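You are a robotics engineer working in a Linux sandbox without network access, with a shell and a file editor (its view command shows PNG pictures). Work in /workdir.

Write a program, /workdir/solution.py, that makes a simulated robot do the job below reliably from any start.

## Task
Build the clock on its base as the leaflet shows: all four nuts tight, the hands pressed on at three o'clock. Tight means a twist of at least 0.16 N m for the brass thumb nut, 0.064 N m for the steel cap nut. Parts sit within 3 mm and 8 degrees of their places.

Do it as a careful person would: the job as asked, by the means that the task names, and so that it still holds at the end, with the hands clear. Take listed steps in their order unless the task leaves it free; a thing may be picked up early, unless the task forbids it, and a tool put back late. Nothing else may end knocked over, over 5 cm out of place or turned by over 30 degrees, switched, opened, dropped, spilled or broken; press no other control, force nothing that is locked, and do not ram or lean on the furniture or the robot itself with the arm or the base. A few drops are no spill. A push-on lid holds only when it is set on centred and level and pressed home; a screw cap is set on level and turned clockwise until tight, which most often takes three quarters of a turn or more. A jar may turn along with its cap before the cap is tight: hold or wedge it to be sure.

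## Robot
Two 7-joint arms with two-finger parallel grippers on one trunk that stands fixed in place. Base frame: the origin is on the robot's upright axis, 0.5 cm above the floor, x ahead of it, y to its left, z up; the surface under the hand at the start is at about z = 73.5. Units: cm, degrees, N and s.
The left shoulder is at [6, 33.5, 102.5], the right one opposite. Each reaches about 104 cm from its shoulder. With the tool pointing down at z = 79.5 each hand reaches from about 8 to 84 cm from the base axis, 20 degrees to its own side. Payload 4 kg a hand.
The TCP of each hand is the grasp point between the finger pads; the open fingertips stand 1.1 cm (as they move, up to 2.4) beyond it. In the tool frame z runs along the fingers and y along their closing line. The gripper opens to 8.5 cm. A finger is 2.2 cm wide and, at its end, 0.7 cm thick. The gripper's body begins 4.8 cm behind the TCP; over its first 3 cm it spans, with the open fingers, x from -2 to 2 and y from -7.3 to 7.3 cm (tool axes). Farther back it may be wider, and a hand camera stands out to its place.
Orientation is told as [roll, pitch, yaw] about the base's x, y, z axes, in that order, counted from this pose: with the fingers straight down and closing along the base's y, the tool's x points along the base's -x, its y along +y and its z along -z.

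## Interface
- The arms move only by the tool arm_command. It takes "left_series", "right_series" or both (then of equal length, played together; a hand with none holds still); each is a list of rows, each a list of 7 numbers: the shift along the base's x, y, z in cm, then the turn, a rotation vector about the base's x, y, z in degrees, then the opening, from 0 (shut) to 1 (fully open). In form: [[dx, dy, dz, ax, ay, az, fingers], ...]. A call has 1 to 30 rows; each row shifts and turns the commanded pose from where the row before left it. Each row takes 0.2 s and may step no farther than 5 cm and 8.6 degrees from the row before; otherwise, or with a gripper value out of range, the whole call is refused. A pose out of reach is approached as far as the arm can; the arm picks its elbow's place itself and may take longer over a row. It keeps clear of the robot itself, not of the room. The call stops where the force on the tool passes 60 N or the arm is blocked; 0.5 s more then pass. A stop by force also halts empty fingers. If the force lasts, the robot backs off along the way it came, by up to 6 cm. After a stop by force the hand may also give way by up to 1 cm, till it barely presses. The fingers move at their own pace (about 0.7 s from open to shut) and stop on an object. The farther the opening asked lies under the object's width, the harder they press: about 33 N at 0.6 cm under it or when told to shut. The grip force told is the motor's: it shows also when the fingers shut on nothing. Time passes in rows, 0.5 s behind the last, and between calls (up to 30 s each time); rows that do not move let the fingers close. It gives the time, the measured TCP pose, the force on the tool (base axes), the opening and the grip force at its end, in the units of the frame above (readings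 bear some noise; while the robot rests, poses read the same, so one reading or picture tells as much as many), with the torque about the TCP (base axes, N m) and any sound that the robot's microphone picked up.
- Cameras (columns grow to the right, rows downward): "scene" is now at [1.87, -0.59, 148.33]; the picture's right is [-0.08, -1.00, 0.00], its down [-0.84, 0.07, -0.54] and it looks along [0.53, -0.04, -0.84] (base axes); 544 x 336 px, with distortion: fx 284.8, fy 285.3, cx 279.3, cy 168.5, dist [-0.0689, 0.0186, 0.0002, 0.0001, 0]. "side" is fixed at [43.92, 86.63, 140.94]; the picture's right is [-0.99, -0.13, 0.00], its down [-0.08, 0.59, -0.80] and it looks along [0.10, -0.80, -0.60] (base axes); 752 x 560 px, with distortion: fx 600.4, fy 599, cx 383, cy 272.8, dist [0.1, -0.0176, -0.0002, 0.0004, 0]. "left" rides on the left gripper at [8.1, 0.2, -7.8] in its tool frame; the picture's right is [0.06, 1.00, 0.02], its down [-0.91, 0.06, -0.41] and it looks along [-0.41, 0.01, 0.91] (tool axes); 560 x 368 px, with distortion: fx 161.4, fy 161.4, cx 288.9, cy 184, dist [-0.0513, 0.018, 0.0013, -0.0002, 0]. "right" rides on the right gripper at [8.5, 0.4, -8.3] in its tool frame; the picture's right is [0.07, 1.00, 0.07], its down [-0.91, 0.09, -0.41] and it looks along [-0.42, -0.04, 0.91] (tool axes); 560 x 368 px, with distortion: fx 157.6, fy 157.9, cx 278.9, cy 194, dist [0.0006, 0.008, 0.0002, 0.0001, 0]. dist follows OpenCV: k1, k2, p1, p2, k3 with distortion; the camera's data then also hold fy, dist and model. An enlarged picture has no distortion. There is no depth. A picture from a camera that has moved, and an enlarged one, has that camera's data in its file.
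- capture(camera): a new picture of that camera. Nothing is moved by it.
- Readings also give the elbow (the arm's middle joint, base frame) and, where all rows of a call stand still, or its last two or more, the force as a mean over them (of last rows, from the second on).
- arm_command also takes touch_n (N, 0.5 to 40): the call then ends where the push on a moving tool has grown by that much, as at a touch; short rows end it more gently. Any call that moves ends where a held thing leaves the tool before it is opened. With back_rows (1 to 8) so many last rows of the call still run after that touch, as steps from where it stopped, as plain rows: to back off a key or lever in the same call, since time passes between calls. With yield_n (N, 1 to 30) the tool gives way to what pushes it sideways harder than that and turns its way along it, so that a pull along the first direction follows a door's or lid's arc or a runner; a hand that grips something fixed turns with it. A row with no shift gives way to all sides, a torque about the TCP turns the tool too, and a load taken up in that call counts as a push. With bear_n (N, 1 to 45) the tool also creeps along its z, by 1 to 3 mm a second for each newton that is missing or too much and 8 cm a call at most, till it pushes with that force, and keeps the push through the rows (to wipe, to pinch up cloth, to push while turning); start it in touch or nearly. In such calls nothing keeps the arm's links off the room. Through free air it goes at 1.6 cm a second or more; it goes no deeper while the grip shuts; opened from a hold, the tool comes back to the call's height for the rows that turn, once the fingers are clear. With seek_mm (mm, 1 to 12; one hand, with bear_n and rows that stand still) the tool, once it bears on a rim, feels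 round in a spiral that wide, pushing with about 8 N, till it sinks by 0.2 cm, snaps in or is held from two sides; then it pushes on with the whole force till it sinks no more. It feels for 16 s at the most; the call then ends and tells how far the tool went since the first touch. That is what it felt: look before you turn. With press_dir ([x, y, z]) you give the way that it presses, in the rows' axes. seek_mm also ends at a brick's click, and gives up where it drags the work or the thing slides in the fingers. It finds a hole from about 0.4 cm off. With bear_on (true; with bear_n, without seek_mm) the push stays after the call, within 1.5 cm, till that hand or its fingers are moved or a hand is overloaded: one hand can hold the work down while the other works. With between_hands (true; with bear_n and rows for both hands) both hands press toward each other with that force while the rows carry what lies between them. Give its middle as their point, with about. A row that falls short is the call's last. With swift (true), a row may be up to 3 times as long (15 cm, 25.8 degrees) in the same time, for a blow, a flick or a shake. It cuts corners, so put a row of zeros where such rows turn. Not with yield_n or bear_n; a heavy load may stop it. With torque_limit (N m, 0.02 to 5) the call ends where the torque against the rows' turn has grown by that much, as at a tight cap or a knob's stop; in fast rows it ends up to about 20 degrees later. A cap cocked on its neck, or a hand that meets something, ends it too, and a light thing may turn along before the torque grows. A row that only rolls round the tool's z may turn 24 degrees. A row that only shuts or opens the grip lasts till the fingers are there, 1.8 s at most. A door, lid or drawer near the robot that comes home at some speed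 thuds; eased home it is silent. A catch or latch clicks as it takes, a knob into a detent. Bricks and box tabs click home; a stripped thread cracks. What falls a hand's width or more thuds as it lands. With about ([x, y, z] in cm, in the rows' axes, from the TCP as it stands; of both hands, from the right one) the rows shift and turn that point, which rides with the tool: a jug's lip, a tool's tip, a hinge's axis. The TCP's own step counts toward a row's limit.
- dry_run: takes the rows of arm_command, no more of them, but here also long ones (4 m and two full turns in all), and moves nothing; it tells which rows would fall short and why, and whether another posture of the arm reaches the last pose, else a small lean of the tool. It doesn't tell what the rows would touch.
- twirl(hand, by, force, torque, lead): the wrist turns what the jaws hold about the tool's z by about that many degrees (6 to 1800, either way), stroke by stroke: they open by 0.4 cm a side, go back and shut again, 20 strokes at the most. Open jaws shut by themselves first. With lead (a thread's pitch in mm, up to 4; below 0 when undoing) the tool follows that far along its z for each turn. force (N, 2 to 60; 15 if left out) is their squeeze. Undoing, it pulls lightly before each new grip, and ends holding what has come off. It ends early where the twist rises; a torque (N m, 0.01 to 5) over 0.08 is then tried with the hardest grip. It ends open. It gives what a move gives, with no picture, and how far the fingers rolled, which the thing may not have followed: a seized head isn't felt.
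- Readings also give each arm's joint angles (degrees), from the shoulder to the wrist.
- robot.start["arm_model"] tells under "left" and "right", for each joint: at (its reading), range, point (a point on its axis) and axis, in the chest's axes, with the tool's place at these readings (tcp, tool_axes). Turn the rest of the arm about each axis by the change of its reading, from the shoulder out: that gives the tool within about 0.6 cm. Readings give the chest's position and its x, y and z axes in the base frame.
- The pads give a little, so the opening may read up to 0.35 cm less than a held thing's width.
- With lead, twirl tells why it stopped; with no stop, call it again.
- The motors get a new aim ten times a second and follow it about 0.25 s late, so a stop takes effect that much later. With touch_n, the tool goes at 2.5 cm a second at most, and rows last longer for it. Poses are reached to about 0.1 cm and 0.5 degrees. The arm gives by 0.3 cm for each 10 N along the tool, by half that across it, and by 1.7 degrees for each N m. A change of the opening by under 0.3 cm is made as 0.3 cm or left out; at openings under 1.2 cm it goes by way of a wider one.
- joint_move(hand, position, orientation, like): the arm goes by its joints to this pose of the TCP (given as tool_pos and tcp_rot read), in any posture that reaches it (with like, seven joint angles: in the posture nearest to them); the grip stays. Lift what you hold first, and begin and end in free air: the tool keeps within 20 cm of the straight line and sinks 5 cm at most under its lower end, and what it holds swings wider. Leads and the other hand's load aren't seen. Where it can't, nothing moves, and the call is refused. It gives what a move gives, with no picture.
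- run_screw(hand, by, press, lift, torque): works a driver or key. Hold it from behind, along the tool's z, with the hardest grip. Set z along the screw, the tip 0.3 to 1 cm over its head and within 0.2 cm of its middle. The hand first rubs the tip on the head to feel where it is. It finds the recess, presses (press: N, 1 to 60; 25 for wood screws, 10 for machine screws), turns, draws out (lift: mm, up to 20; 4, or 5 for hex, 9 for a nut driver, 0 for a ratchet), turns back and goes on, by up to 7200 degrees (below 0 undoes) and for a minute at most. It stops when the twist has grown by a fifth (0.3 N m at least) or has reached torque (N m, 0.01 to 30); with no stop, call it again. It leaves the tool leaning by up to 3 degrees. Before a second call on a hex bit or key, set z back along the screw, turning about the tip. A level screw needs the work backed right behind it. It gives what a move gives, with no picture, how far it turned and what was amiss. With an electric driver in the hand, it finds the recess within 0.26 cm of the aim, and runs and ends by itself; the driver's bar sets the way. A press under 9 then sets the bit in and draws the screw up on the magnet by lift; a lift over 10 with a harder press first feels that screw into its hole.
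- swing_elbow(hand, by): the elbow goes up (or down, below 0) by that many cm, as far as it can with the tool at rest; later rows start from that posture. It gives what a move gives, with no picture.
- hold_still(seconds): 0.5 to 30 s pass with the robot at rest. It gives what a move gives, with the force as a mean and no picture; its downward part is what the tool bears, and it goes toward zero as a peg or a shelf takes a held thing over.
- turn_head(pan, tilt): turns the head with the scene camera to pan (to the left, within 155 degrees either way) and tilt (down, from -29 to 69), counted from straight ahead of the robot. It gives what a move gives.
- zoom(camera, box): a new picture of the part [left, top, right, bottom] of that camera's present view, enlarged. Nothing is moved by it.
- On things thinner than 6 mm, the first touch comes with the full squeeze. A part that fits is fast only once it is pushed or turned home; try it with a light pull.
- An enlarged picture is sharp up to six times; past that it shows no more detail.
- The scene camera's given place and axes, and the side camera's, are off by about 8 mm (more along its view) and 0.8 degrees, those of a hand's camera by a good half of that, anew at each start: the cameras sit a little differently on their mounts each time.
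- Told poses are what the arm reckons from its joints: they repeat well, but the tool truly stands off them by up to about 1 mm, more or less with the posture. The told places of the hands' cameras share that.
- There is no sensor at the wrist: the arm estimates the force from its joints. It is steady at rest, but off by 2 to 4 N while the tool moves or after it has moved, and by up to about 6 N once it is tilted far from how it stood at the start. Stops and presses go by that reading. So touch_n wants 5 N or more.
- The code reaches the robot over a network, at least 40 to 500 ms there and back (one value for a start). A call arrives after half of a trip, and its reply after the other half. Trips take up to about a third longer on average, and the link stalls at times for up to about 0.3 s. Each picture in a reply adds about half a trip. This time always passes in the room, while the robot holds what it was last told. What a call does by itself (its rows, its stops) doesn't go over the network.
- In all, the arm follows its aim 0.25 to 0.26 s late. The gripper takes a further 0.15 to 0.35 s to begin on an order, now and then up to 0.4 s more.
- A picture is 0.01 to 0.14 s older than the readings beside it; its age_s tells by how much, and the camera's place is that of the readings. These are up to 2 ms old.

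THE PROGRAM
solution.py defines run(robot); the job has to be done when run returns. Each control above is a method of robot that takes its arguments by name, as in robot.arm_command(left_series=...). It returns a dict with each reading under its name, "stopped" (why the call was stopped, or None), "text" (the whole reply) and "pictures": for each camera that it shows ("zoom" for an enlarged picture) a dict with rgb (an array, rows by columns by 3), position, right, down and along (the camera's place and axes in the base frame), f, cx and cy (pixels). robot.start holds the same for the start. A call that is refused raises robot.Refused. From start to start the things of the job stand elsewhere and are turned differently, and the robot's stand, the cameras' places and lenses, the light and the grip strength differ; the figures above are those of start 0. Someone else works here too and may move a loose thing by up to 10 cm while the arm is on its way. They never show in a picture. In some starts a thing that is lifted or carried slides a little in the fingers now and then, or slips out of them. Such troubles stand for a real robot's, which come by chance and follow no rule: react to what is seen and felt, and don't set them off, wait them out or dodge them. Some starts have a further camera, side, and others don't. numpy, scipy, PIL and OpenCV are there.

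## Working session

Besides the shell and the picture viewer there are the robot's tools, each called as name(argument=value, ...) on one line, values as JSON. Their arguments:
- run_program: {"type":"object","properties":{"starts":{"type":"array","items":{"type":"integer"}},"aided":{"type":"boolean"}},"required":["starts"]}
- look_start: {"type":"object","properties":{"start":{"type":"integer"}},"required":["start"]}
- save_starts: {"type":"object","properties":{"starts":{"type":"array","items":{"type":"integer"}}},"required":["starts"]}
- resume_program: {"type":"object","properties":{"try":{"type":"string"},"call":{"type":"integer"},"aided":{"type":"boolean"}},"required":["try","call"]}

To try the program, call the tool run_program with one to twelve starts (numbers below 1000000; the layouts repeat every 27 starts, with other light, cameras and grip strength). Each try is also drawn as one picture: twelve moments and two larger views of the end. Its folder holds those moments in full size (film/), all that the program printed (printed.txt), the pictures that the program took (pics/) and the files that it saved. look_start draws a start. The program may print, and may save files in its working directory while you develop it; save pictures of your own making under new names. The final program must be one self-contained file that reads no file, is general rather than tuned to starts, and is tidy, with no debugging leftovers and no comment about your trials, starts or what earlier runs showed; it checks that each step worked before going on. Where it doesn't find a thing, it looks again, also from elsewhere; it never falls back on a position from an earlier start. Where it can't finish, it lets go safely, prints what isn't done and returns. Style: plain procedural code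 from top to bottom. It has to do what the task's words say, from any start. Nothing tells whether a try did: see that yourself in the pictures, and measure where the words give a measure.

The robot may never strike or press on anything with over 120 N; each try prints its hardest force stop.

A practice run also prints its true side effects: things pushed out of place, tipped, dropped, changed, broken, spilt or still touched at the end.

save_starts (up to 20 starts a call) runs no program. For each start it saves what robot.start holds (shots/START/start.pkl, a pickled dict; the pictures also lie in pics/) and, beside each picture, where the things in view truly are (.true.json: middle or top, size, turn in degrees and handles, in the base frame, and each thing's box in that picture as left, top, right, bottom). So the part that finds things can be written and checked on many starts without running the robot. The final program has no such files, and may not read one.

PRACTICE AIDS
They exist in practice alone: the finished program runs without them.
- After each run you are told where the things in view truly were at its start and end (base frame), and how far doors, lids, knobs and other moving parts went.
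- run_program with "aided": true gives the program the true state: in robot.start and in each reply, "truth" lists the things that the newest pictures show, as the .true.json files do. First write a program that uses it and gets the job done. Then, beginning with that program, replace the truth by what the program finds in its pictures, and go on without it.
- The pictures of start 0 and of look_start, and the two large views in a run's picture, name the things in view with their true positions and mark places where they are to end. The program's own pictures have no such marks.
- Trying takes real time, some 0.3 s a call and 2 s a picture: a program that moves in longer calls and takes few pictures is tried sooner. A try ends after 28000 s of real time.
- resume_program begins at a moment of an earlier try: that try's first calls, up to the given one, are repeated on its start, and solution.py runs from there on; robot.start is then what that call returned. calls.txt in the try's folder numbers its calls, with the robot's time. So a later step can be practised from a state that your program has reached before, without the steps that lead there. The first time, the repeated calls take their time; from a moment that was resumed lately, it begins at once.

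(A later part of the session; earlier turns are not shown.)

run_program(starts=[356,357,358,359,360,361,362,363,364,365,366,377], aided=false)

```text
start 356: the program ran to its end; ended at 2423 s after 1472 calls; force stops 0; side effects: none; picture: runs/041_start356/film.png
truly, at the start (base frame, cm): clock base middle [78.2, -9.7, 79.4], turned -112.0 degrees; spring barrel middle [61.7, 20.0, 74.1], turned -16.0 degrees; centre wheel middle [87.8, 18.7, 75.1], turned 13.0 degrees; copper third wheel middle [66.3, 31.5, 74.4], turned 170.0 degrees; steel escape wheel middle [58.1, 28.5, 74.3], turned -75.0 degrees; black anchor middle [54.0, -37.7, 73.9], turned 95.0 degrees; brass bridge middle [53.7, -8.9, 74.6], turned 81.0 degrees; clock bell middle [71.3, 19.1, 74.2], turned 69.0 degrees; small hour wheel middle [75.1, 36.6, 73.9], turned 176.0 degrees; dial ring middle [73.4, -36.2, 73.9], turned -85.0 degrees; brass thumb nut middle [55.2, -26.7, 73.7], turned -35.0 degrees; brass thumb nut middle [49.8, -28.1, 73.7], turned 106.0 degrees; brass thumb nut middle [60.5, -46.6, 73.7], turned -30.0 degrees; short hour hand middle [61.6, -38.2, 73.6], turned 84.0 degrees; long minute hand middle [46.1, -49.0, 73.6], turned 67.0 degrees; steel cap nut middle [55.1, 7.9, 73.8], turned -86.0 degrees
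truly, at the end (base frame, cm): clock base middle [77.9, -9.3, 79.4], turned -111.0 degrees; spring barrel middle [79.4, -5.2, 76.5], turned 12.0 degrees; centre wheel middle [77.9, -9.3, 77.5], turned 2.0 degrees; copper third wheel middle [76.6, -12.7, 78.8], turned -149.0 degrees; steel escape wheel middle [75.4, -15.8, 79.3], turned -62.0 degrees; black anchor middle [74.5, -18.1, 79.7], turned -107.0 degrees; brass bridge middle [77.9, -9.3, 81.0], turned 69.0 degrees; clock bell middle [86.3, -1.3, 78.7], turned 98.0 degrees; small hour wheel middle [77.9, -9.3, 82.0], turned 119.0 degrees; dial ring middle [77.9, -9.3, 81.7], turned -111.0 degrees; brass thumb nut middle [73.7, -20.4, 81.8], turned -54.0 degrees; brass thumb nut middle [82.0, 1.7, 81.8], turned 166.0 degrees; brass thumb nut middle [86.3, -1.3, 80.3], turned 54.0 degrees; short hour hand middle [77.1, -11.3, 83.3], turned -111.0 degrees; long minute hand middle [80.9, -10.5, 84.2], turned -111.0 degrees; steel cap nut middle [77.9, -9.4, 86.0], turned -99.0 degrees
The clock is not finished: the cap nut cannot be gripped where it lies; still to be fitted: cap nut.

start 357: the program ran to its end; ended at 2016 s after 1205 calls; force stops 0; side effects: none; picture: runs/041_start357/film.png
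truly, at the start (base frame, cm): clock base middle [65.7, 13.3, 81.1], turned -68.0 degrees; spring barrel middle [50.4, 35.9, 75.8], turned -55.0 degrees; centre wheel middle [61.9, 41.8, 77.8], turned -180.0 degrees; copper third wheel middle [61.0, 34.7, 77.1], turned -150.0 degrees; steel escape wheel middle [68.6, 53.8, 76.0], turned -92.0 degrees; black anchor middle [56.3, 61.8, 75.6], turned -40.0 degrees; brass bridge middle [46.9, 9.6, 76.3], turned 96.0 degrees; clock bell middle [43.0, 51.3, 75.9], turned -114.0 degrees; small hour wheel middle [55.4, -18.1, 75.6], turned 61.0 degrees; dial ring middle [79.9, -13.1, 75.6], turned -86.0 degrees; brass thumb nut middle [63.0, -8.7, 75.4], turned 24.0 degrees; brass thumb nut middle [63.0, -17.6, 75.4], turned -65.0 degrees; brass thumb nut middle [37.5, 41.5, 75.4], turned 66.0 degrees; short hour hand middle [61.6, -31.9, 75.3], turned 31.0 degrees; long minute hand middle [78.9, -27.6, 75.3], turned -154.0 degrees; steel cap nut middle [49.2, -15.2, 75.5], turned -98.0 degrees
truly, at the end (base frame, cm): clock base middle [65.7, 13.4, 81.1], turned -68.0 degrees; spring barrel middle [64.0, 17.5, 78.2], turned -82.0 degrees; centre wheel middle [65.7, 13.4, 79.2], turned 127.0 degrees; copper third wheel middle [67.0, 10.0, 80.5], turned 155.0 degrees; steel escape wheel middle [68.3, 7.0, 81.0], turned -140.0 degrees; black anchor middle [69.2, 4.6, 81.5], turned -67.0 degrees; brass bridge middle [65.7, 13.4, 82.7], turned 113.0 degrees; clock bell middle [66.2, 25.0, 80.4], turned -150.0 degrees; small hour wheel middle [65.7, 13.4, 83.7], turned 104.0 degrees; dial ring middle [65.7, 13.4, 83.4], turned -68.0 degrees; brass thumb nut middle [70.1, 2.4, 83.5], turned 86.0 degrees; brass thumb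 nut middle [66.3, 25.0, 82.0], turned -30.0 degrees; brass thumb nut middle [61.2, 24.3, 83.5], turned 40.0 degrees; short hour hand middle [66.5, 11.4, 85.0], turned -68.0 degrees; long minute hand middle [68.7, 14.5, 85.9], turned -69.0 degrees; steel cap nut middle [65.7, 13.4, 87.1], turned -79.0 degrees
The clock is built.

start 358: the program ran to its end; ended at 2358 s after 1198 calls; force stops 0; side effects: none; picture: runs/041_start358/film.png
truly, at the start (base frame, cm): clock base middle [73.3, 15.1, 80.9], turned -64.0 degrees; spring barrel middle [41.9, 54.9, 75.6], turned 177.0 degrees; centre wheel middle [64.8, 55.7, 77.6], turned 175.0 degrees; copper third wheel middle [75.5, 50.6, 75.9], turned -149.0 degrees; steel escape wheel middle [56.1, 53.2, 75.8], turned 14.0 degrees; black anchor middle [65.4, -22.0, 75.3], turned 116.0 degrees; brass bridge middle [57.4, 9.7, 76.0], turned 108.0 degrees; clock bell middle [51.0, 28.4, 75.6], turned 169.0 degrees; small hour wheel middle [67.5, -14.8, 75.4], turned 30.0 degrees; dial ring middle [83.8, -12.6, 75.3], turned -39.0 degrees; brass thumb nut middle [54.7, 35.7, 75.1], turned -83.0 degrees; brass thumb nut middle [47.2, 44.3, 75.1], turned -57.0 degrees; brass thumb nut middle [66.2, -2.3, 75.1], turned -167.0 degrees; short hour hand middle [64.4, -29.2, 75.0], turned -64.0 degrees; long minute hand middle [90.2, -31.5, 75.0], turned 11.0 degrees; steel cap nut middle [67.3, -7.3, 75.3], turned 125.0 degrees
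truly, at the end (base frame, cm): clock base middle [73.2, 15.1, 80.9], turned -64.0 degrees; spring barrel middle [71.2, 19.1, 77.9], turned 134.0 degrees; centre wheel middle [73.3, 15.1, 79.0], turned 143.0 degrees; copper third wheel middle [74.8, 11.8, 80.3], turned 138.0 degrees; steel escape wheel middle [76.3, 8.9, 80.8], turned -31.0 degrees; black anchor middle [77.4, 6.7, 81.2], turned -62.0 degrees; brass bridge middle [73.2, 15.2, 82.4], turned 116.0 degrees; clock bell middle [73.1, 26.8, 80.1], turned 176.0 degrees; small hour wheel middle [73.2, 15.2, 83.5], turned 34.0 degrees; dial ring middle [73.2, 15.1, 83.2], turned -64.0 degrees; brass thumb nut middle [73.1, 26.8, 81.7], turned -80.0 degrees; brass thumb nut middle [68.0, 25.7, 83.2], turned -82.0 degrees; brass thumb nut middle [78.4, 4.5, 83.2], turned 179.0 degrees; short hour hand middle [74.2, 13.2, 84.8], turned -63.0 degrees; long minute hand middle [76.1, 16.6, 85.7], turned -62.0 degrees; steel cap nut middle [73.2, 15.1, 86.9], turned 131.0 degrees
The clock is built.

start 359: the program ran to its end; ended at 1805 s after 1098 calls; force stops 0; side effects: none; picture: runs/041_start359/film.png
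truly, at the start (base frame, cm): clock base middle [66.2, -2.3, 80.8], turned -68.0 degrees; spring barrel middle [47.3, -35.4, 75.5], turned 17.0 degrees; centre wheel middle [51.3, 36.5, 76.5], turned -140.0 degrees; copper third wheel middle [77.3, 40.0, 75.8], turned 69.0 degrees; steel escape wheel middle [67.6, 43.1, 75.7], turned 31.0 degrees; black anchor middle [56.8, -30.6, 75.2], turned 42.0 degrees; brass bridge middle [46.5, -0.9, 75.9], turned 98.0 degrees; clock bell middle [55.3, 20.2, 75.5], turned 167.0 degrees; small hour wheel middle [45.3, 26.1, 75.3], turned -178.0 degrees; dial ring middle [85.4, -25.9, 75.2], turned 11.0 degrees; brass thumb nut middle [52.0, -21.6, 75.0], turned -70.0 degrees; brass thumb nut middle [62.4, -22.9, 75.0], turned -78.0 degrees; brass thumb nut middle [60.6, 36.8, 75.0], turned 84.0 degrees; short hour hand middle [53.6, -47.1, 74.9], turned 98.0 degrees; long minute hand middle [70.0, -48.5, 74.9], turned 47.0 degrees; steel cap nut middle [78.3, 11.7, 75.2], turned 101.0 degrees
truly, at the end (base frame, cm): clock base middle [66.2, -2.3, 80.8], turned -68.0 degrees; spring barrel middle [64.6, 1.8, 77.8], turned 79.0 degrees; centre wheel middle [66.2, -2.3, 78.9], turned 130.0 degrees; copper third wheel middle [67.6, -5.7, 80.2], turned -1.0 degrees; steel escape wheel middle [68.8, -8.8, 80.7], turned -16.0 degrees; black anchor middle [69.7, -11.1, 81.1], turned -65.0 degrees; brass bridge middle [66.3, -2.3, 82.3], turned 112.0 degrees; clock bell middle [67.0, 9.2, 80.0], turned 159.0 degrees; small hour wheel middle [66.2, -2.3, 83.4], turned 134.0 degrees; dial ring middle [66.2, -2.3, 83.0], turned -68.0 degrees; brass thumb nut middle [66.9, 9.3, 81.6], turned -28.0 degrees; brass thumb nut middle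 [70.6, -13.3, 83.1], turned -79.0 degrees; brass thumb nut middle [61.8, 8.6, 83.1], turned 39.0 degrees; short hour hand middle [67.0, -4.3, 84.7], turned -69.0 degrees; long minute hand middle [69.2, -1.1, 85.6], turned -67.0 degrees; steel cap nut middle [66.2, -2.3, 86.7], turned 77.0 degrees
The clock is built.

start 360: the program ran to its end; ended at 1869 s after 1093 calls; force stops 0; side effects: none; picture: runs/041_start360/film.png
truly, at the start (base frame, cm): clock base middle [67.3, 21.4, 79.5], turned -69.0 degrees; spring barrel middle [52.3, 51.9, 74.2], turned 55.0 degrees; centre wheel middle [61.4, 58.0, 76.2], turned -172.0 degrees; copper third wheel middle [76.4, 40.6, 74.5], turned 81.0 degrees; steel escape wheel middle [76.4, 59.2, 74.4], turned 107.0 degrees; black anchor middle [59.5, 1.5, 73.9], turned 75.0 degrees; brass bridge middle [53.0, 16.4, 74.6], turned 97.0 degrees; clock bell middle [48.9, 71.1, 74.2], turned 149.0 degrees; small hour wheel middle [56.6, -8.3, 74.0], turned -157.0 degrees; dial ring middle [72.0, -8.5, 73.9], turned -52.0 degrees; brass thumb nut middle [45.1, 26.3, 73.7], turned -102.0 degrees; brass thumb nut middle [46.8, 31.9, 73.7], turned -18.0 degrees; brass thumb nut middle [53.6, -21.1, 73.7], turned 138.0 degrees; short hour hand middle [54.3, -30.2, 73.6], turned -161.0 degrees; long minute hand middle [74.5, -19.8, 73.6], turned -63.0 degrees; steel cap nut middle [59.1, 5.2, 73.9], turned 115.0 degrees
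truly, at the end (base frame, cm): clock base middle [67.3, 21.4, 79.5], turned -69.0 degrees; spring barrel middle [65.6, 25.5, 76.5], turned 17.0 degrees; centre wheel middle [67.3, 21.4, 77.5], turned 123.0 degrees; copper third wheel middle [68.6, 17.9, 78.8], turned 141.0 degrees; steel escape wheel middle [69.8, 15.0, 79.3], turned 49.0 degrees; black anchor middle [70.7, 12.6, 79.8], turned -67.0 degrees; brass bridge middle [67.2, 21.3, 81.0], turned 112.0 degrees; clock bell middle [68.0, 33.0, 78.7], turned 98.0 degrees; small hour wheel middle [67.2, 21.3, 82.1], turned -150.0 degrees; dial ring middle [67.3, 21.4, 81.7], turned -69.0 degrees; brass thumb nut middle [62.9, 32.3, 81.8], turned -118.0 degrees; brass thumb nut middle [71.6, 10.4, 81.8], turned -60.0 degrees; brass thumb nut middle [68.1, 33.0, 80.3], turned -155.0 degrees; short hour hand middle [68.1, 19.4, 83.3], turned -67.0 degrees; long minute hand middle [70.3, 22.4, 84.3], turned -72.0 degrees; steel cap nut middle [67.3, 21.4, 85.4], turned -159.0 degrees
The clock is built.

start 361: the program ran to its end; ended at 2018 s after 1215 calls; force stops 0; side effects: none; picture: runs/041_start361/film.png
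truly, at the start (base frame, cm): clock base middle [70.6, -6.0, 80.9], turned -83.0 degrees; spring barrel middle [69.3, 46.3, 75.6], turned -135.0 degrees; centre wheel middle [87.9, 24.9, 76.6], turned -53.0 degrees; copper third wheel middle [76.0, 17.7, 76.9], turned 113.0 degrees; steel escape wheel middle [66.5, 38.9, 75.8], turned 144.0 degrees; black anchor middle [53.6, -40.3, 75.4], turned -33.0 degrees; brass bridge middle [48.8, -5.5, 76.1], turned -84.0 degrees; clock bell middle [62.0, 21.5, 75.7], turned 50.0 degrees; small hour wheel middle [54.8, 34.2, 75.4], turned 130.0 degrees; dial ring middle [67.9, -35.1, 75.4], turned -69.0 degrees; brass thumb nut middle [46.7, -20.5, 75.2], turned -171.0 degrees; brass thumb nut middle [54.5, -29.7, 75.2], turned -84.0 degrees; brass thumb nut middle [44.3, -34.6, 75.2], turned -82.0 degrees; short hour hand middle [44.2, -51.6, 75.1], turned -170.0 degrees; long minute hand middle [65.6, -48.3, 75.1], turned 68.0 degrees; steel cap nut middle [52.4, 10.3, 75.3], turned -159.0 degrees
truly, at the end (base frame, cm): clock base middle [70.5, -6.0, 80.9], turned -83.0 degrees; spring barrel middle [70.0, -1.6, 78.0], turned -179.0 degrees; centre wheel middle [70.5, -6.0, 79.0], turned -95.0 degrees; copper third wheel middle [71.0, -9.6, 80.3], turned 174.0 degrees; steel escape wheel middle [71.3, -12.8, 80.8], turned 130.0 degrees; black anchor middle [71.6, -15.3, 81.2], turned -79.0 degrees; brass bridge middle [70.5, -6.0, 82.5], turned -83.0 degrees; clock bell middle [74.4, 5.0, 80.2], turned 36.0 degrees; small hour wheel middle [70.6, -5.9, 83.5], turned 33.0 degrees; dial ring middle [70.5, -6.0, 83.2], turned -83.0 degrees; brass thumb nut middle [71.9, -17.7, 83.3], turned 174.0 degrees; brass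 thumb nut middle [69.2, 5.8, 83.3], turned -2.0 degrees; brass thumb nut middle [74.3, 5.0, 81.8], turned -32.0 degrees; short hour hand middle [70.8, -8.1, 84.8], turned -84.0 degrees; long minute hand middle [73.8, -5.6, 85.7], turned -84.0 degrees; steel cap nut middle [70.5, -6.0, 86.9], turned -173.0 degrees
The clock is built.

start 362: the program ran to its end; ended at 1901 s after 1158 calls; force stops 0; side effects: none; picture: runs/041_start362/film.png
truly, at the start (base frame, cm): clock base middle [65.7, -9.9, 79.9], turned -103.0 degrees; spring barrel middle [75.0, 37.8, 74.6], turned 164.0 degrees; centre wheel middle [56.5, 31.7, 75.6], turned 134.0 degrees; copper third wheel middle [65.9, 16.9, 75.9], turned 133.0 degrees; steel escape wheel middle [49.4, 18.2, 74.8], turned -82.0 degrees; black anchor middle [92.0, 20.0, 74.4], turned 117.0 degrees; brass bridge middle [51.5, -6.8, 75.1], turned 65.0 degrees; clock bell middle [54.9, 16.1, 74.7], turned -74.0 degrees; small hour wheel middle [44.0, -8.1, 74.4], turned -128.0 degrees; dial ring middle [62.9, -33.8, 74.4], turned 7.0 degrees; brass thumb nut middle [51.1, -32.8, 74.2], turned 149.0 degrees; brass thumb nut middle [46.8, -29.9, 74.2], turned 49.0 degrees; brass thumb nut middle [41.5, -40.0, 74.2], turned 75.0 degrees; short hour hand middle [60.4, -48.8, 74.1], turned -101.0 degrees; long minute hand middle [51.8, -45.5, 74.1], turned -90.0 degrees; steel cap nut middle [51.8, -27.2, 74.3], turned -178.0 degrees
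truly, at the end (base frame, cm): clock base middle [65.7, -9.9, 79.9], turned -103.0 degrees; spring barrel middle [66.7, -5.6, 77.0], turned 100.0 degrees; centre wheel middle [65.7, -9.9, 78.0], turned 88.0 degrees; copper third wheel middle [64.9, -13.4, 79.3], turned 139.0 degrees; steel escape wheel middle [64.2, -16.6, 79.8], turned -92.0 degrees; black anchor middle [63.6, -19.1, 80.3], turned -99.0 degrees; brass bridge middle [65.8, -10.0, 81.5], turned 77.0 degrees; clock bell middle [73.0, -0.7, 79.2], turned -117.0 degrees; small hour wheel middle [65.7, -9.9, 82.5], turned -42.0 degrees; dial ring middle [65.7, -9.9, 82.2], turned -103.0 degrees; brass thumb nut middle [63.1, -21.4, 82.3], turned 148.0 degrees; brass thumb nut middle [68.4, 1.6, 82.3], turned 50.0 degrees; brass thumb nut middle [73.0, -0.8, 80.8], turned -175.0 degrees; short hour hand middle [65.3, -12.0, 83.8], turned -103.0 degrees; long minute hand middle [68.9, -10.5, 84.7], turned -101.0 degrees; steel cap nut middle [65.7, -9.9, 85.9], turned -139.0 degrees
The clock is built.

start 363: the program ran to its end; ended at 1826 s after 1098 calls; force stops 0; side effects: none; picture: runs/041_start363/film.png
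truly, at the start (base frame, cm): clock base middle [67.0, 9.3, 80.2], turned -79.0 degrees; spring barrel middle [46.9, 36.5, 74.9], turned -1.0 degrees; centre wheel middle [57.6, 32.7, 75.9], turned -133.0 degrees; copper third wheel middle [72.4, 31.9, 75.2], turned -111.0 degrees; steel escape wheel middle [62.9, 43.8, 76.1], turned -133.0 degrees; black anchor middle [44.3, 46.6, 74.6], turned -118.0 degrees; brass bridge middle [52.0, 11.7, 75.3], turned 109.0 degrees; clock bell middle [48.3, 1.2, 74.9], turned -167.0 degrees; small hour wheel middle [52.9, 45.5, 74.7], turned -178.0 degrees; dial ring middle [72.9, -13.8, 74.6], turned -58.0 degrees; brass thumb nut middle [82.8, 45.6, 74.4], turned -81.0 degrees; brass thumb nut middle [58.2, -13.3, 74.4], turned -68.0 degrees; brass thumb nut middle [55.9, -23.3, 74.4], turned -7.0 degrees; short hour hand middle [65.7, -31.3, 74.3], turned -124.0 degrees; long minute hand middle [86.6, -31.3, 74.3], turned 115.0 degrees; steel cap nut middle [55.0, -15.0, 74.6], turned -56.0 degrees
truly, at the end (base frame, cm): clock base middle [67.0, 9.3, 80.2], turned -79.0 degrees; spring barrel middle [66.1, 13.7, 77.2], turned -30.0 degrees; centre wheel middle [67.0, 9.3, 78.3], turned 180.0 degrees; copper third wheel middle [67.7, 5.8, 79.6], turned -173.0 degrees; steel escape wheel middle [68.3, 2.6, 80.1], turned -172.0 degrees; black anchor middle [68.8, 0.1, 80.5], turned -74.0 degrees; brass bridge middle [67.0, 9.3, 81.7], turned 101.0 degrees; clock bell middle [69.9, 20.6, 79.4], turned 165.0 degrees; small hour wheel middle [67.0, 9.4, 82.8], turned 122.0 degrees; dial ring middle [67.0, 9.3, 82.5], turned -79.0 degrees; brass thumb nut middle [69.8, 20.6, 81.0], turned -117.0 degrees; brass thumb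 nut middle [64.7, 20.9, 82.5], turned 25.0 degrees; brass thumb nut middle [69.3, -2.2, 82.5], turned -4.0 degrees; short hour hand middle [67.4, 7.3, 84.1], turned -79.0 degrees; long minute hand middle [70.1, 9.9, 85.0], turned -80.0 degrees; steel cap nut middle [67.0, 9.3, 86.2], turned -57.0 degrees
The clock is built.

start 364: the program ran to its end; ended at 2048 s after 1188 calls; force stops 0; side effects: none; picture: runs/041_start364/film.png
truly, at the start (base frame, cm): clock base middle [68.9, 3.5, 80.6], turned -98.0 degrees; spring barrel middle [63.1, 24.9, 75.3], turned 15.0 degrees; centre wheel middle [54.6, 36.9, 76.3], turned -12.0 degrees; copper third wheel middle [73.9, 37.9, 76.6], turned -121.0 degrees; steel escape wheel middle [54.2, 27.4, 75.5], turned 64.0 degrees; black anchor middle [50.6, -10.7, 75.0], turned 164.0 degrees; brass bridge middle [50.3, 8.6, 75.7], turned 82.0 degrees; clock bell middle [53.8, -20.6, 75.3], turned 140.0 degrees; small hour wheel middle [62.5, 45.2, 75.1], turned 22.0 degrees; dial ring middle [73.1, -25.7, 75.0], turned -172.0 degrees; brass thumb nut middle [71.2, 47.5, 74.8], turned -105.0 degrees; brass thumb nut middle [47.1, -17.7, 74.8], turned 145.0 degrees; brass thumb nut middle [59.9, -30.4, 74.8], turned 49.0 degrees; short hour hand middle [72.8, -40.1, 74.7], turned -10.0 degrees; long minute hand middle [43.9, -35.9, 74.7], turned -33.0 degrees; steel cap nut middle [86.2, 35.6, 75.0], turned -169.0 degrees
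truly, at the end (base frame, cm): clock base middle [68.9, 3.5, 80.6], turned -98.0 degrees; spring barrel middle [69.5, 7.9, 77.6], turned -26.0 degrees; centre wheel middle [68.9, 3.5, 78.7], turned -84.0 degrees; copper third wheel middle [68.4, -0.2, 80.0], turned -68.0 degrees; steel escape wheel middle [68.0, -3.3, 80.5], turned -35.0 degrees; black anchor middle [67.6, -5.9, 80.9], turned -94.0 degrees; brass bridge middle [69.0, 3.4, 82.1], turned 82.0 degrees; clock bell middle [75.3, 13.1, 79.8], turned 172.0 degrees; small hour wheel middle [69.0, 3.5, 83.2], turned 12.0 degrees; dial ring middle [68.9, 3.5, 82.9], turned -98.0 degrees; brass thumb nut middle [70.5, 15.2, 82.9], turned -111.0 degrees; brass thumb nut middle [67.3, -8.2, 82.9], turned 137.0 degrees; brass thumb nut middle [75.3, 13.2, 81.4], turned 146.0 degrees; short hour hand middle [68.6, 1.4, 84.5], turned -98.0 degrees; long minute hand middle [72.1, 3.1, 85.4], turned -96.0 degrees; steel cap nut middle [68.9, 3.5, 86.6], turned 153.0 degrees
The clock is built.

start 365: the program ran to its end; ended at 1715 s after 1107 calls; force stops 0; side effects: none; picture: runs/041_start365/film.png
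truly, at the start (base frame, cm): clock base middle [67.5, 26.1, 79.5], turned -63.0 degrees; spring barrel middle [43.4, 64.2, 74.2], turned -79.0 degrees; centre wheel middle [56.6, 55.1, 75.2], turned 58.0 degrees; copper third wheel middle [55.1, 43.0, 74.5], turned -175.0 degrees; steel escape wheel middle [75.1, 51.1, 74.4], turned 150.0 degrees; black anchor middle [59.5, 72.7, 73.9], turned 145.0 degrees; brass bridge middle [51.1, 22.0, 74.6], turned -77.0 degrees; clock bell middle [56.8, -6.5, 74.2], turned -25.0 degrees; small hour wheel middle [66.6, 5.8, 74.0], turned -171.0 degrees; dial ring middle [87.7, -0.7, 73.9], turned 89.0 degrees; brass thumb nut middle [55.1, 2.3, 73.7], turned 122.0 degrees; brass thumb nut middle [45.3, 40.6, 73.7], turned 173.0 degrees; brass thumb nut middle [60.8, -2.6, 73.7], turned -112.0 degrees; short hour hand middle [65.4, -21.2, 73.6], turned -16.0 degrees; long minute hand middle [70.6, -3.8, 73.6], turned -119.0 degrees; steel cap nut middle [55.5, 67.4, 73.9], turned -123.0 degrees
truly, at the end (base frame, cm): clock base middle [67.5, 26.1, 79.5], turned -63.0 degrees; spring barrel middle [65.5, 30.1, 76.5], turned -132.0 degrees; centre wheel middle [67.5, 26.1, 77.6], turned 0.0 degrees; copper third wheel middle [69.1, 22.9, 78.9], turned 130.0 degrees; steel escape wheel middle [70.6, 20.0, 79.4], turned 106.0 degrees; black anchor middle [71.7, 17.7, 79.8], turned -60.0 degrees; brass bridge middle [67.4, 26.1, 81.0], turned -63.0 degrees; clock bell middle [67.2, 37.8, 78.7], turned -19.0 degrees; small hour wheel middle [67.5, 26.2, 82.1], turned -148.0 degrees; dial ring middle [67.5, 26.1, 81.8], turned -63.0 degrees; brass thumb nut middle [72.8, 15.6, 81.8], turned 136.0 degrees; brass thumb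 nut middle [67.2, 37.8, 80.3], turned 156.0 degrees; brass thumb nut middle [62.2, 36.7, 81.8], turned -81.0 degrees; short hour hand middle [68.5, 24.2, 83.4], turned -63.0 degrees; long minute hand middle [70.4, 27.5, 84.3], turned -65.0 degrees; steel cap nut middle [67.5, 26.1, 85.5], turned -157.0 degrees
The clock is built.

start 366: the program ran to its end; ended at 1726 s after 1023 calls; force stops 0; side effects: none; picture: runs/041_start366/film.png
truly, at the start (base frame, cm): clock base middle [51.9, -0.4, 80.0], turned -176.0 degrees; spring barrel middle [37.6, 16.0, 74.7], turned -108.0 degrees; centre wheel middle [56.9, 20.4, 76.7], turned 49.0 degrees; copper third wheel middle [43.8, 33.0, 75.0], turned 76.0 degrees; steel escape wheel middle [34.2, 40.1, 74.9], turned 161.0 degrees; black anchor middle [28.9, 17.0, 74.4], turned 48.0 degrees; brass bridge middle [33.0, -6.9, 75.1], turned 98.0 degrees; clock bell middle [48.3, 44.4, 74.7], turned 21.0 degrees; small hour wheel middle [51.3, -19.7, 74.5], turned 0.0 degrees; dial ring middle [73.3, -38.3, 74.4], turned 96.0 degrees; brass thumb nut middle [46.1, -26.0, 74.2], turned -64.0 degrees; brass thumb nut middle [50.1, -35.9, 74.2], turned 98.0 degrees; brass thumb nut middle [35.2, 33.0, 74.2], turned 148.0 degrees; short hour hand middle [50.0, -49.2, 74.1], turned 136.0 degrees; long minute hand middle [60.3, -50.7, 74.1], turned 116.0 degrees; steel cap nut middle [38.0, -32.1, 74.4], turned -111.0 degrees
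truly, at the end (base frame, cm): clock base middle [51.8, -0.4, 80.0], turned -176.0 degrees; spring barrel middle [56.3, -0.1, 77.0], turned -123.0 degrees; centre wheel middle [51.8, -0.4, 78.1], turned 38.0 degrees; copper third wheel middle [48.2, -0.7, 79.4], turned 58.0 degrees; steel escape wheel middle [44.9, -0.9, 79.9], turned 122.0 degrees; black anchor middle [42.4, -1.1, 80.3], turned -172.0 degrees; brass bridge middle [51.9, -0.5, 81.5], turned -176.0 degrees; clock bell middle [62.6, -4.6, 79.2], turned -64.0 degrees; small hour wheel middle [51.8, -0.4, 82.6], turned 14.0 degrees; dial ring middle [51.8, -0.4, 82.3], turned -176.0 degrees; brass thumb nut middle [40.1, -1.3, 82.3], turned -33.0 degrees; brass thumb nut middle [63.6, 0.4, 82.3], turned 124.0 degrees; brass thumb nut middle [62.7, -4.6, 80.8], turned 76.0 degrees; short hour hand middle [49.7, -0.6, 83.9], turned -175.0 degrees; long minute hand middle [51.9, -3.6, 84.8], turned -178.0 degrees; steel cap nut middle [51.8, -0.4, 86.0], turned -85.0 degrees
The clock is built.

start 377: the program ran to its end; ended at 1926 s after 1159 calls; force stops 0; side effects: none; picture: runs/041_start377/film.png
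truly, at the start (base frame, cm): clock base middle [73.7, 30.3, 80.6], turned -97.0 degrees; spring barrel middle [51.3, 37.3, 75.3], turned -20.0 degrees; centre wheel middle [78.0, 76.7, 76.3], turned 28.0 degrees; copper third wheel middle [69.7, 55.4, 76.6], turned 57.0 degrees; steel escape wheel middle [53.4, 74.0, 75.5], turned -8.0 degrees; black anchor middle [52.8, 58.8, 75.1], turned 47.0 degrees; brass bridge middle [54.6, 15.5, 75.8], turned 111.0 degrees; clock bell middle [48.7, 69.0, 75.4], turned -72.0 degrees; small hour wheel middle [70.1, -5.7, 75.1], turned -22.0 degrees; dial ring middle [84.9, 2.6, 75.1], turned 46.0 degrees; brass thumb nut middle [65.2, 8.5, 74.9], turned 104.0 degrees; brass thumb nut middle [58.7, 70.1, 74.9], turned -74.0 degrees; brass thumb nut middle [71.3, -11.9, 74.9], turned 165.0 degrees; short hour hand middle [61.4, -13.1, 74.8], turned -25.0 degrees; long minute hand middle [78.0, -16.1, 74.8], turned -99.0 degrees; steel cap nut middle [58.9, -2.8, 75.0], turned 88.0 degrees
truly, at the end (base frame, cm): clock base middle [73.7, 30.3, 80.6], turned -97.0 degrees; spring barrel middle [74.3, 34.8, 77.7], turned 4.0 degrees; centre wheel middle [73.7, 30.3, 78.7], turned 49.0 degrees; copper third wheel middle [73.3, 26.7, 80.0], turned 98.0 degrees; steel escape wheel middle [72.8, 23.5, 80.5], turned -109.0 degrees; black anchor middle [72.5, 21.0, 80.9], turned -93.0 degrees; brass bridge middle [73.8, 30.4, 82.2], turned -97.0 degrees; clock bell middle [80.1, 40.1, 79.9], turned -107.0 degrees; small hour wheel middle [73.7, 30.3, 83.2], turned 15.0 degrees; dial ring middle [73.7, 30.3, 82.9], turned -97.0 degrees; brass thumb nut middle [72.2, 18.6, 83.0], turned 93.0 degrees; brass thumb nut middle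 [75.2, 42.0, 83.0], turned -122.0 degrees; brass thumb nut middle [80.0, 40.1, 81.5], turned -176.0 degrees; short hour hand middle [73.4, 28.2, 84.5], turned -97.0 degrees; long minute hand middle [76.9, 29.9, 85.4], turned -97.0 degrees; steel cap nut middle [73.7, 30.3, 86.6], turned 95.0 degrees
The clock is built.
```

```bash
cd /workdir && ls && cmp solution.py dev/final_041.py && echo same && wc -l solution.py && ls runs | tail -15 && tail -80 runs/041_start356/calls.txt | cut -c1-220
```

```text
dev
mont.py
pics
runs
shots
solution.py
src
start0
same
1988 solution.py
038_start352
039_start352
040_start352
041_start356
041_start357
041_start358
041_start359
041_start360
041_start361
041_start362
041_start363
041_start364
041_start365
041_start366
041_start377
1393 2281.7 s zoom
1394 2282.2 s zoom
1395 2282.7 s zoom
1396 2282.9 s zoom
1397 2283.4 s zoom
1398 2283.9 s zoom
1399 2284.3 s zoom
1400 2284.5 s zoom
1401 2285.4 s zoom
1402 2285.6 s zoom
1403 2292.0 s arm_command
1404 2292.1 s zoom
1405 2294.3 s arm_command
1406 2294.3 s zoom
1407 2296.4 s arm_command
1408 2296.5 s zoom
1409 2303.4 s arm_command
1410 2303.5 s zoom
1411 2306.6 s arm_command
1412 2306.6 s zoom
1413 2308.2 s arm_command
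1414 2308.3 s zoom
1415 2315.2 s arm_command
1416 2315.3 s zoom
1417 2317.3 s arm_command
1418 2317.3 s zoom
1419 2320.1 s arm_command
1420 2320.1 s zoom
1421 2325.3 s arm_command
1422 2325.4 s zoom
1423 2327.1 s arm_command
1424 2327.2 s zoom
1425 2329.6 s arm_command
1426 2329.6 s zoom
1427 2333.9 s arm_command
1428 2334.0 s zoom
1429 2335.6 s arm_command
1430 2335.6 s zoom
1431 2337.9 s arm_command
1432 2338.0 s zoom
1433 2344.9 s arm_command
1434 2344.9 s zoom
1435 2347.7 s arm_command
1436 2347.8 s zoom
1437 2350.1 s arm_command
1438 2350.2 s zoom
1439 2352.8 s arm_command
1440 2352.8 s zoom
1441 2355.7 s arm_command
1442 2355.8 s zoom
1443 2358.1 s arm_command
1444 2358.2 s zoom
1445 2360.6 s arm_command
1446 2360.6 s zoom
1447 2366.2 s arm_command
1448 2366.2 s zoom
1449 2368.2 s arm_command
1450 2368.3 s zoom
1451 2370.2 s arm_command
1452 2370.3 s zoom
1453 2375.6 s arm_command
1454 2375.7 s zoom
1455 2377.7 s arm_command
1456 2377.7 s zoom
1457 2379.7 s arm_command
1458 2379.8 s zoom
1459 2385.0 s arm_command
1460 2385.0 s zoom
1461 2387.0 s arm_command
1462 2387.1 s zoom
1463 2389.1 s arm_command
1464 2389.1 s zoom
1465 2395.1 s arm_command
1466 2395.1 s zoom
1467 2397.9 s arm_command
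1468 2397.9 s zoom
1469 2400.1 s arm_command
1470 2400.2 s zoom
1471 2422.0 s arm_command
1472 2422.7 s arm_command
```

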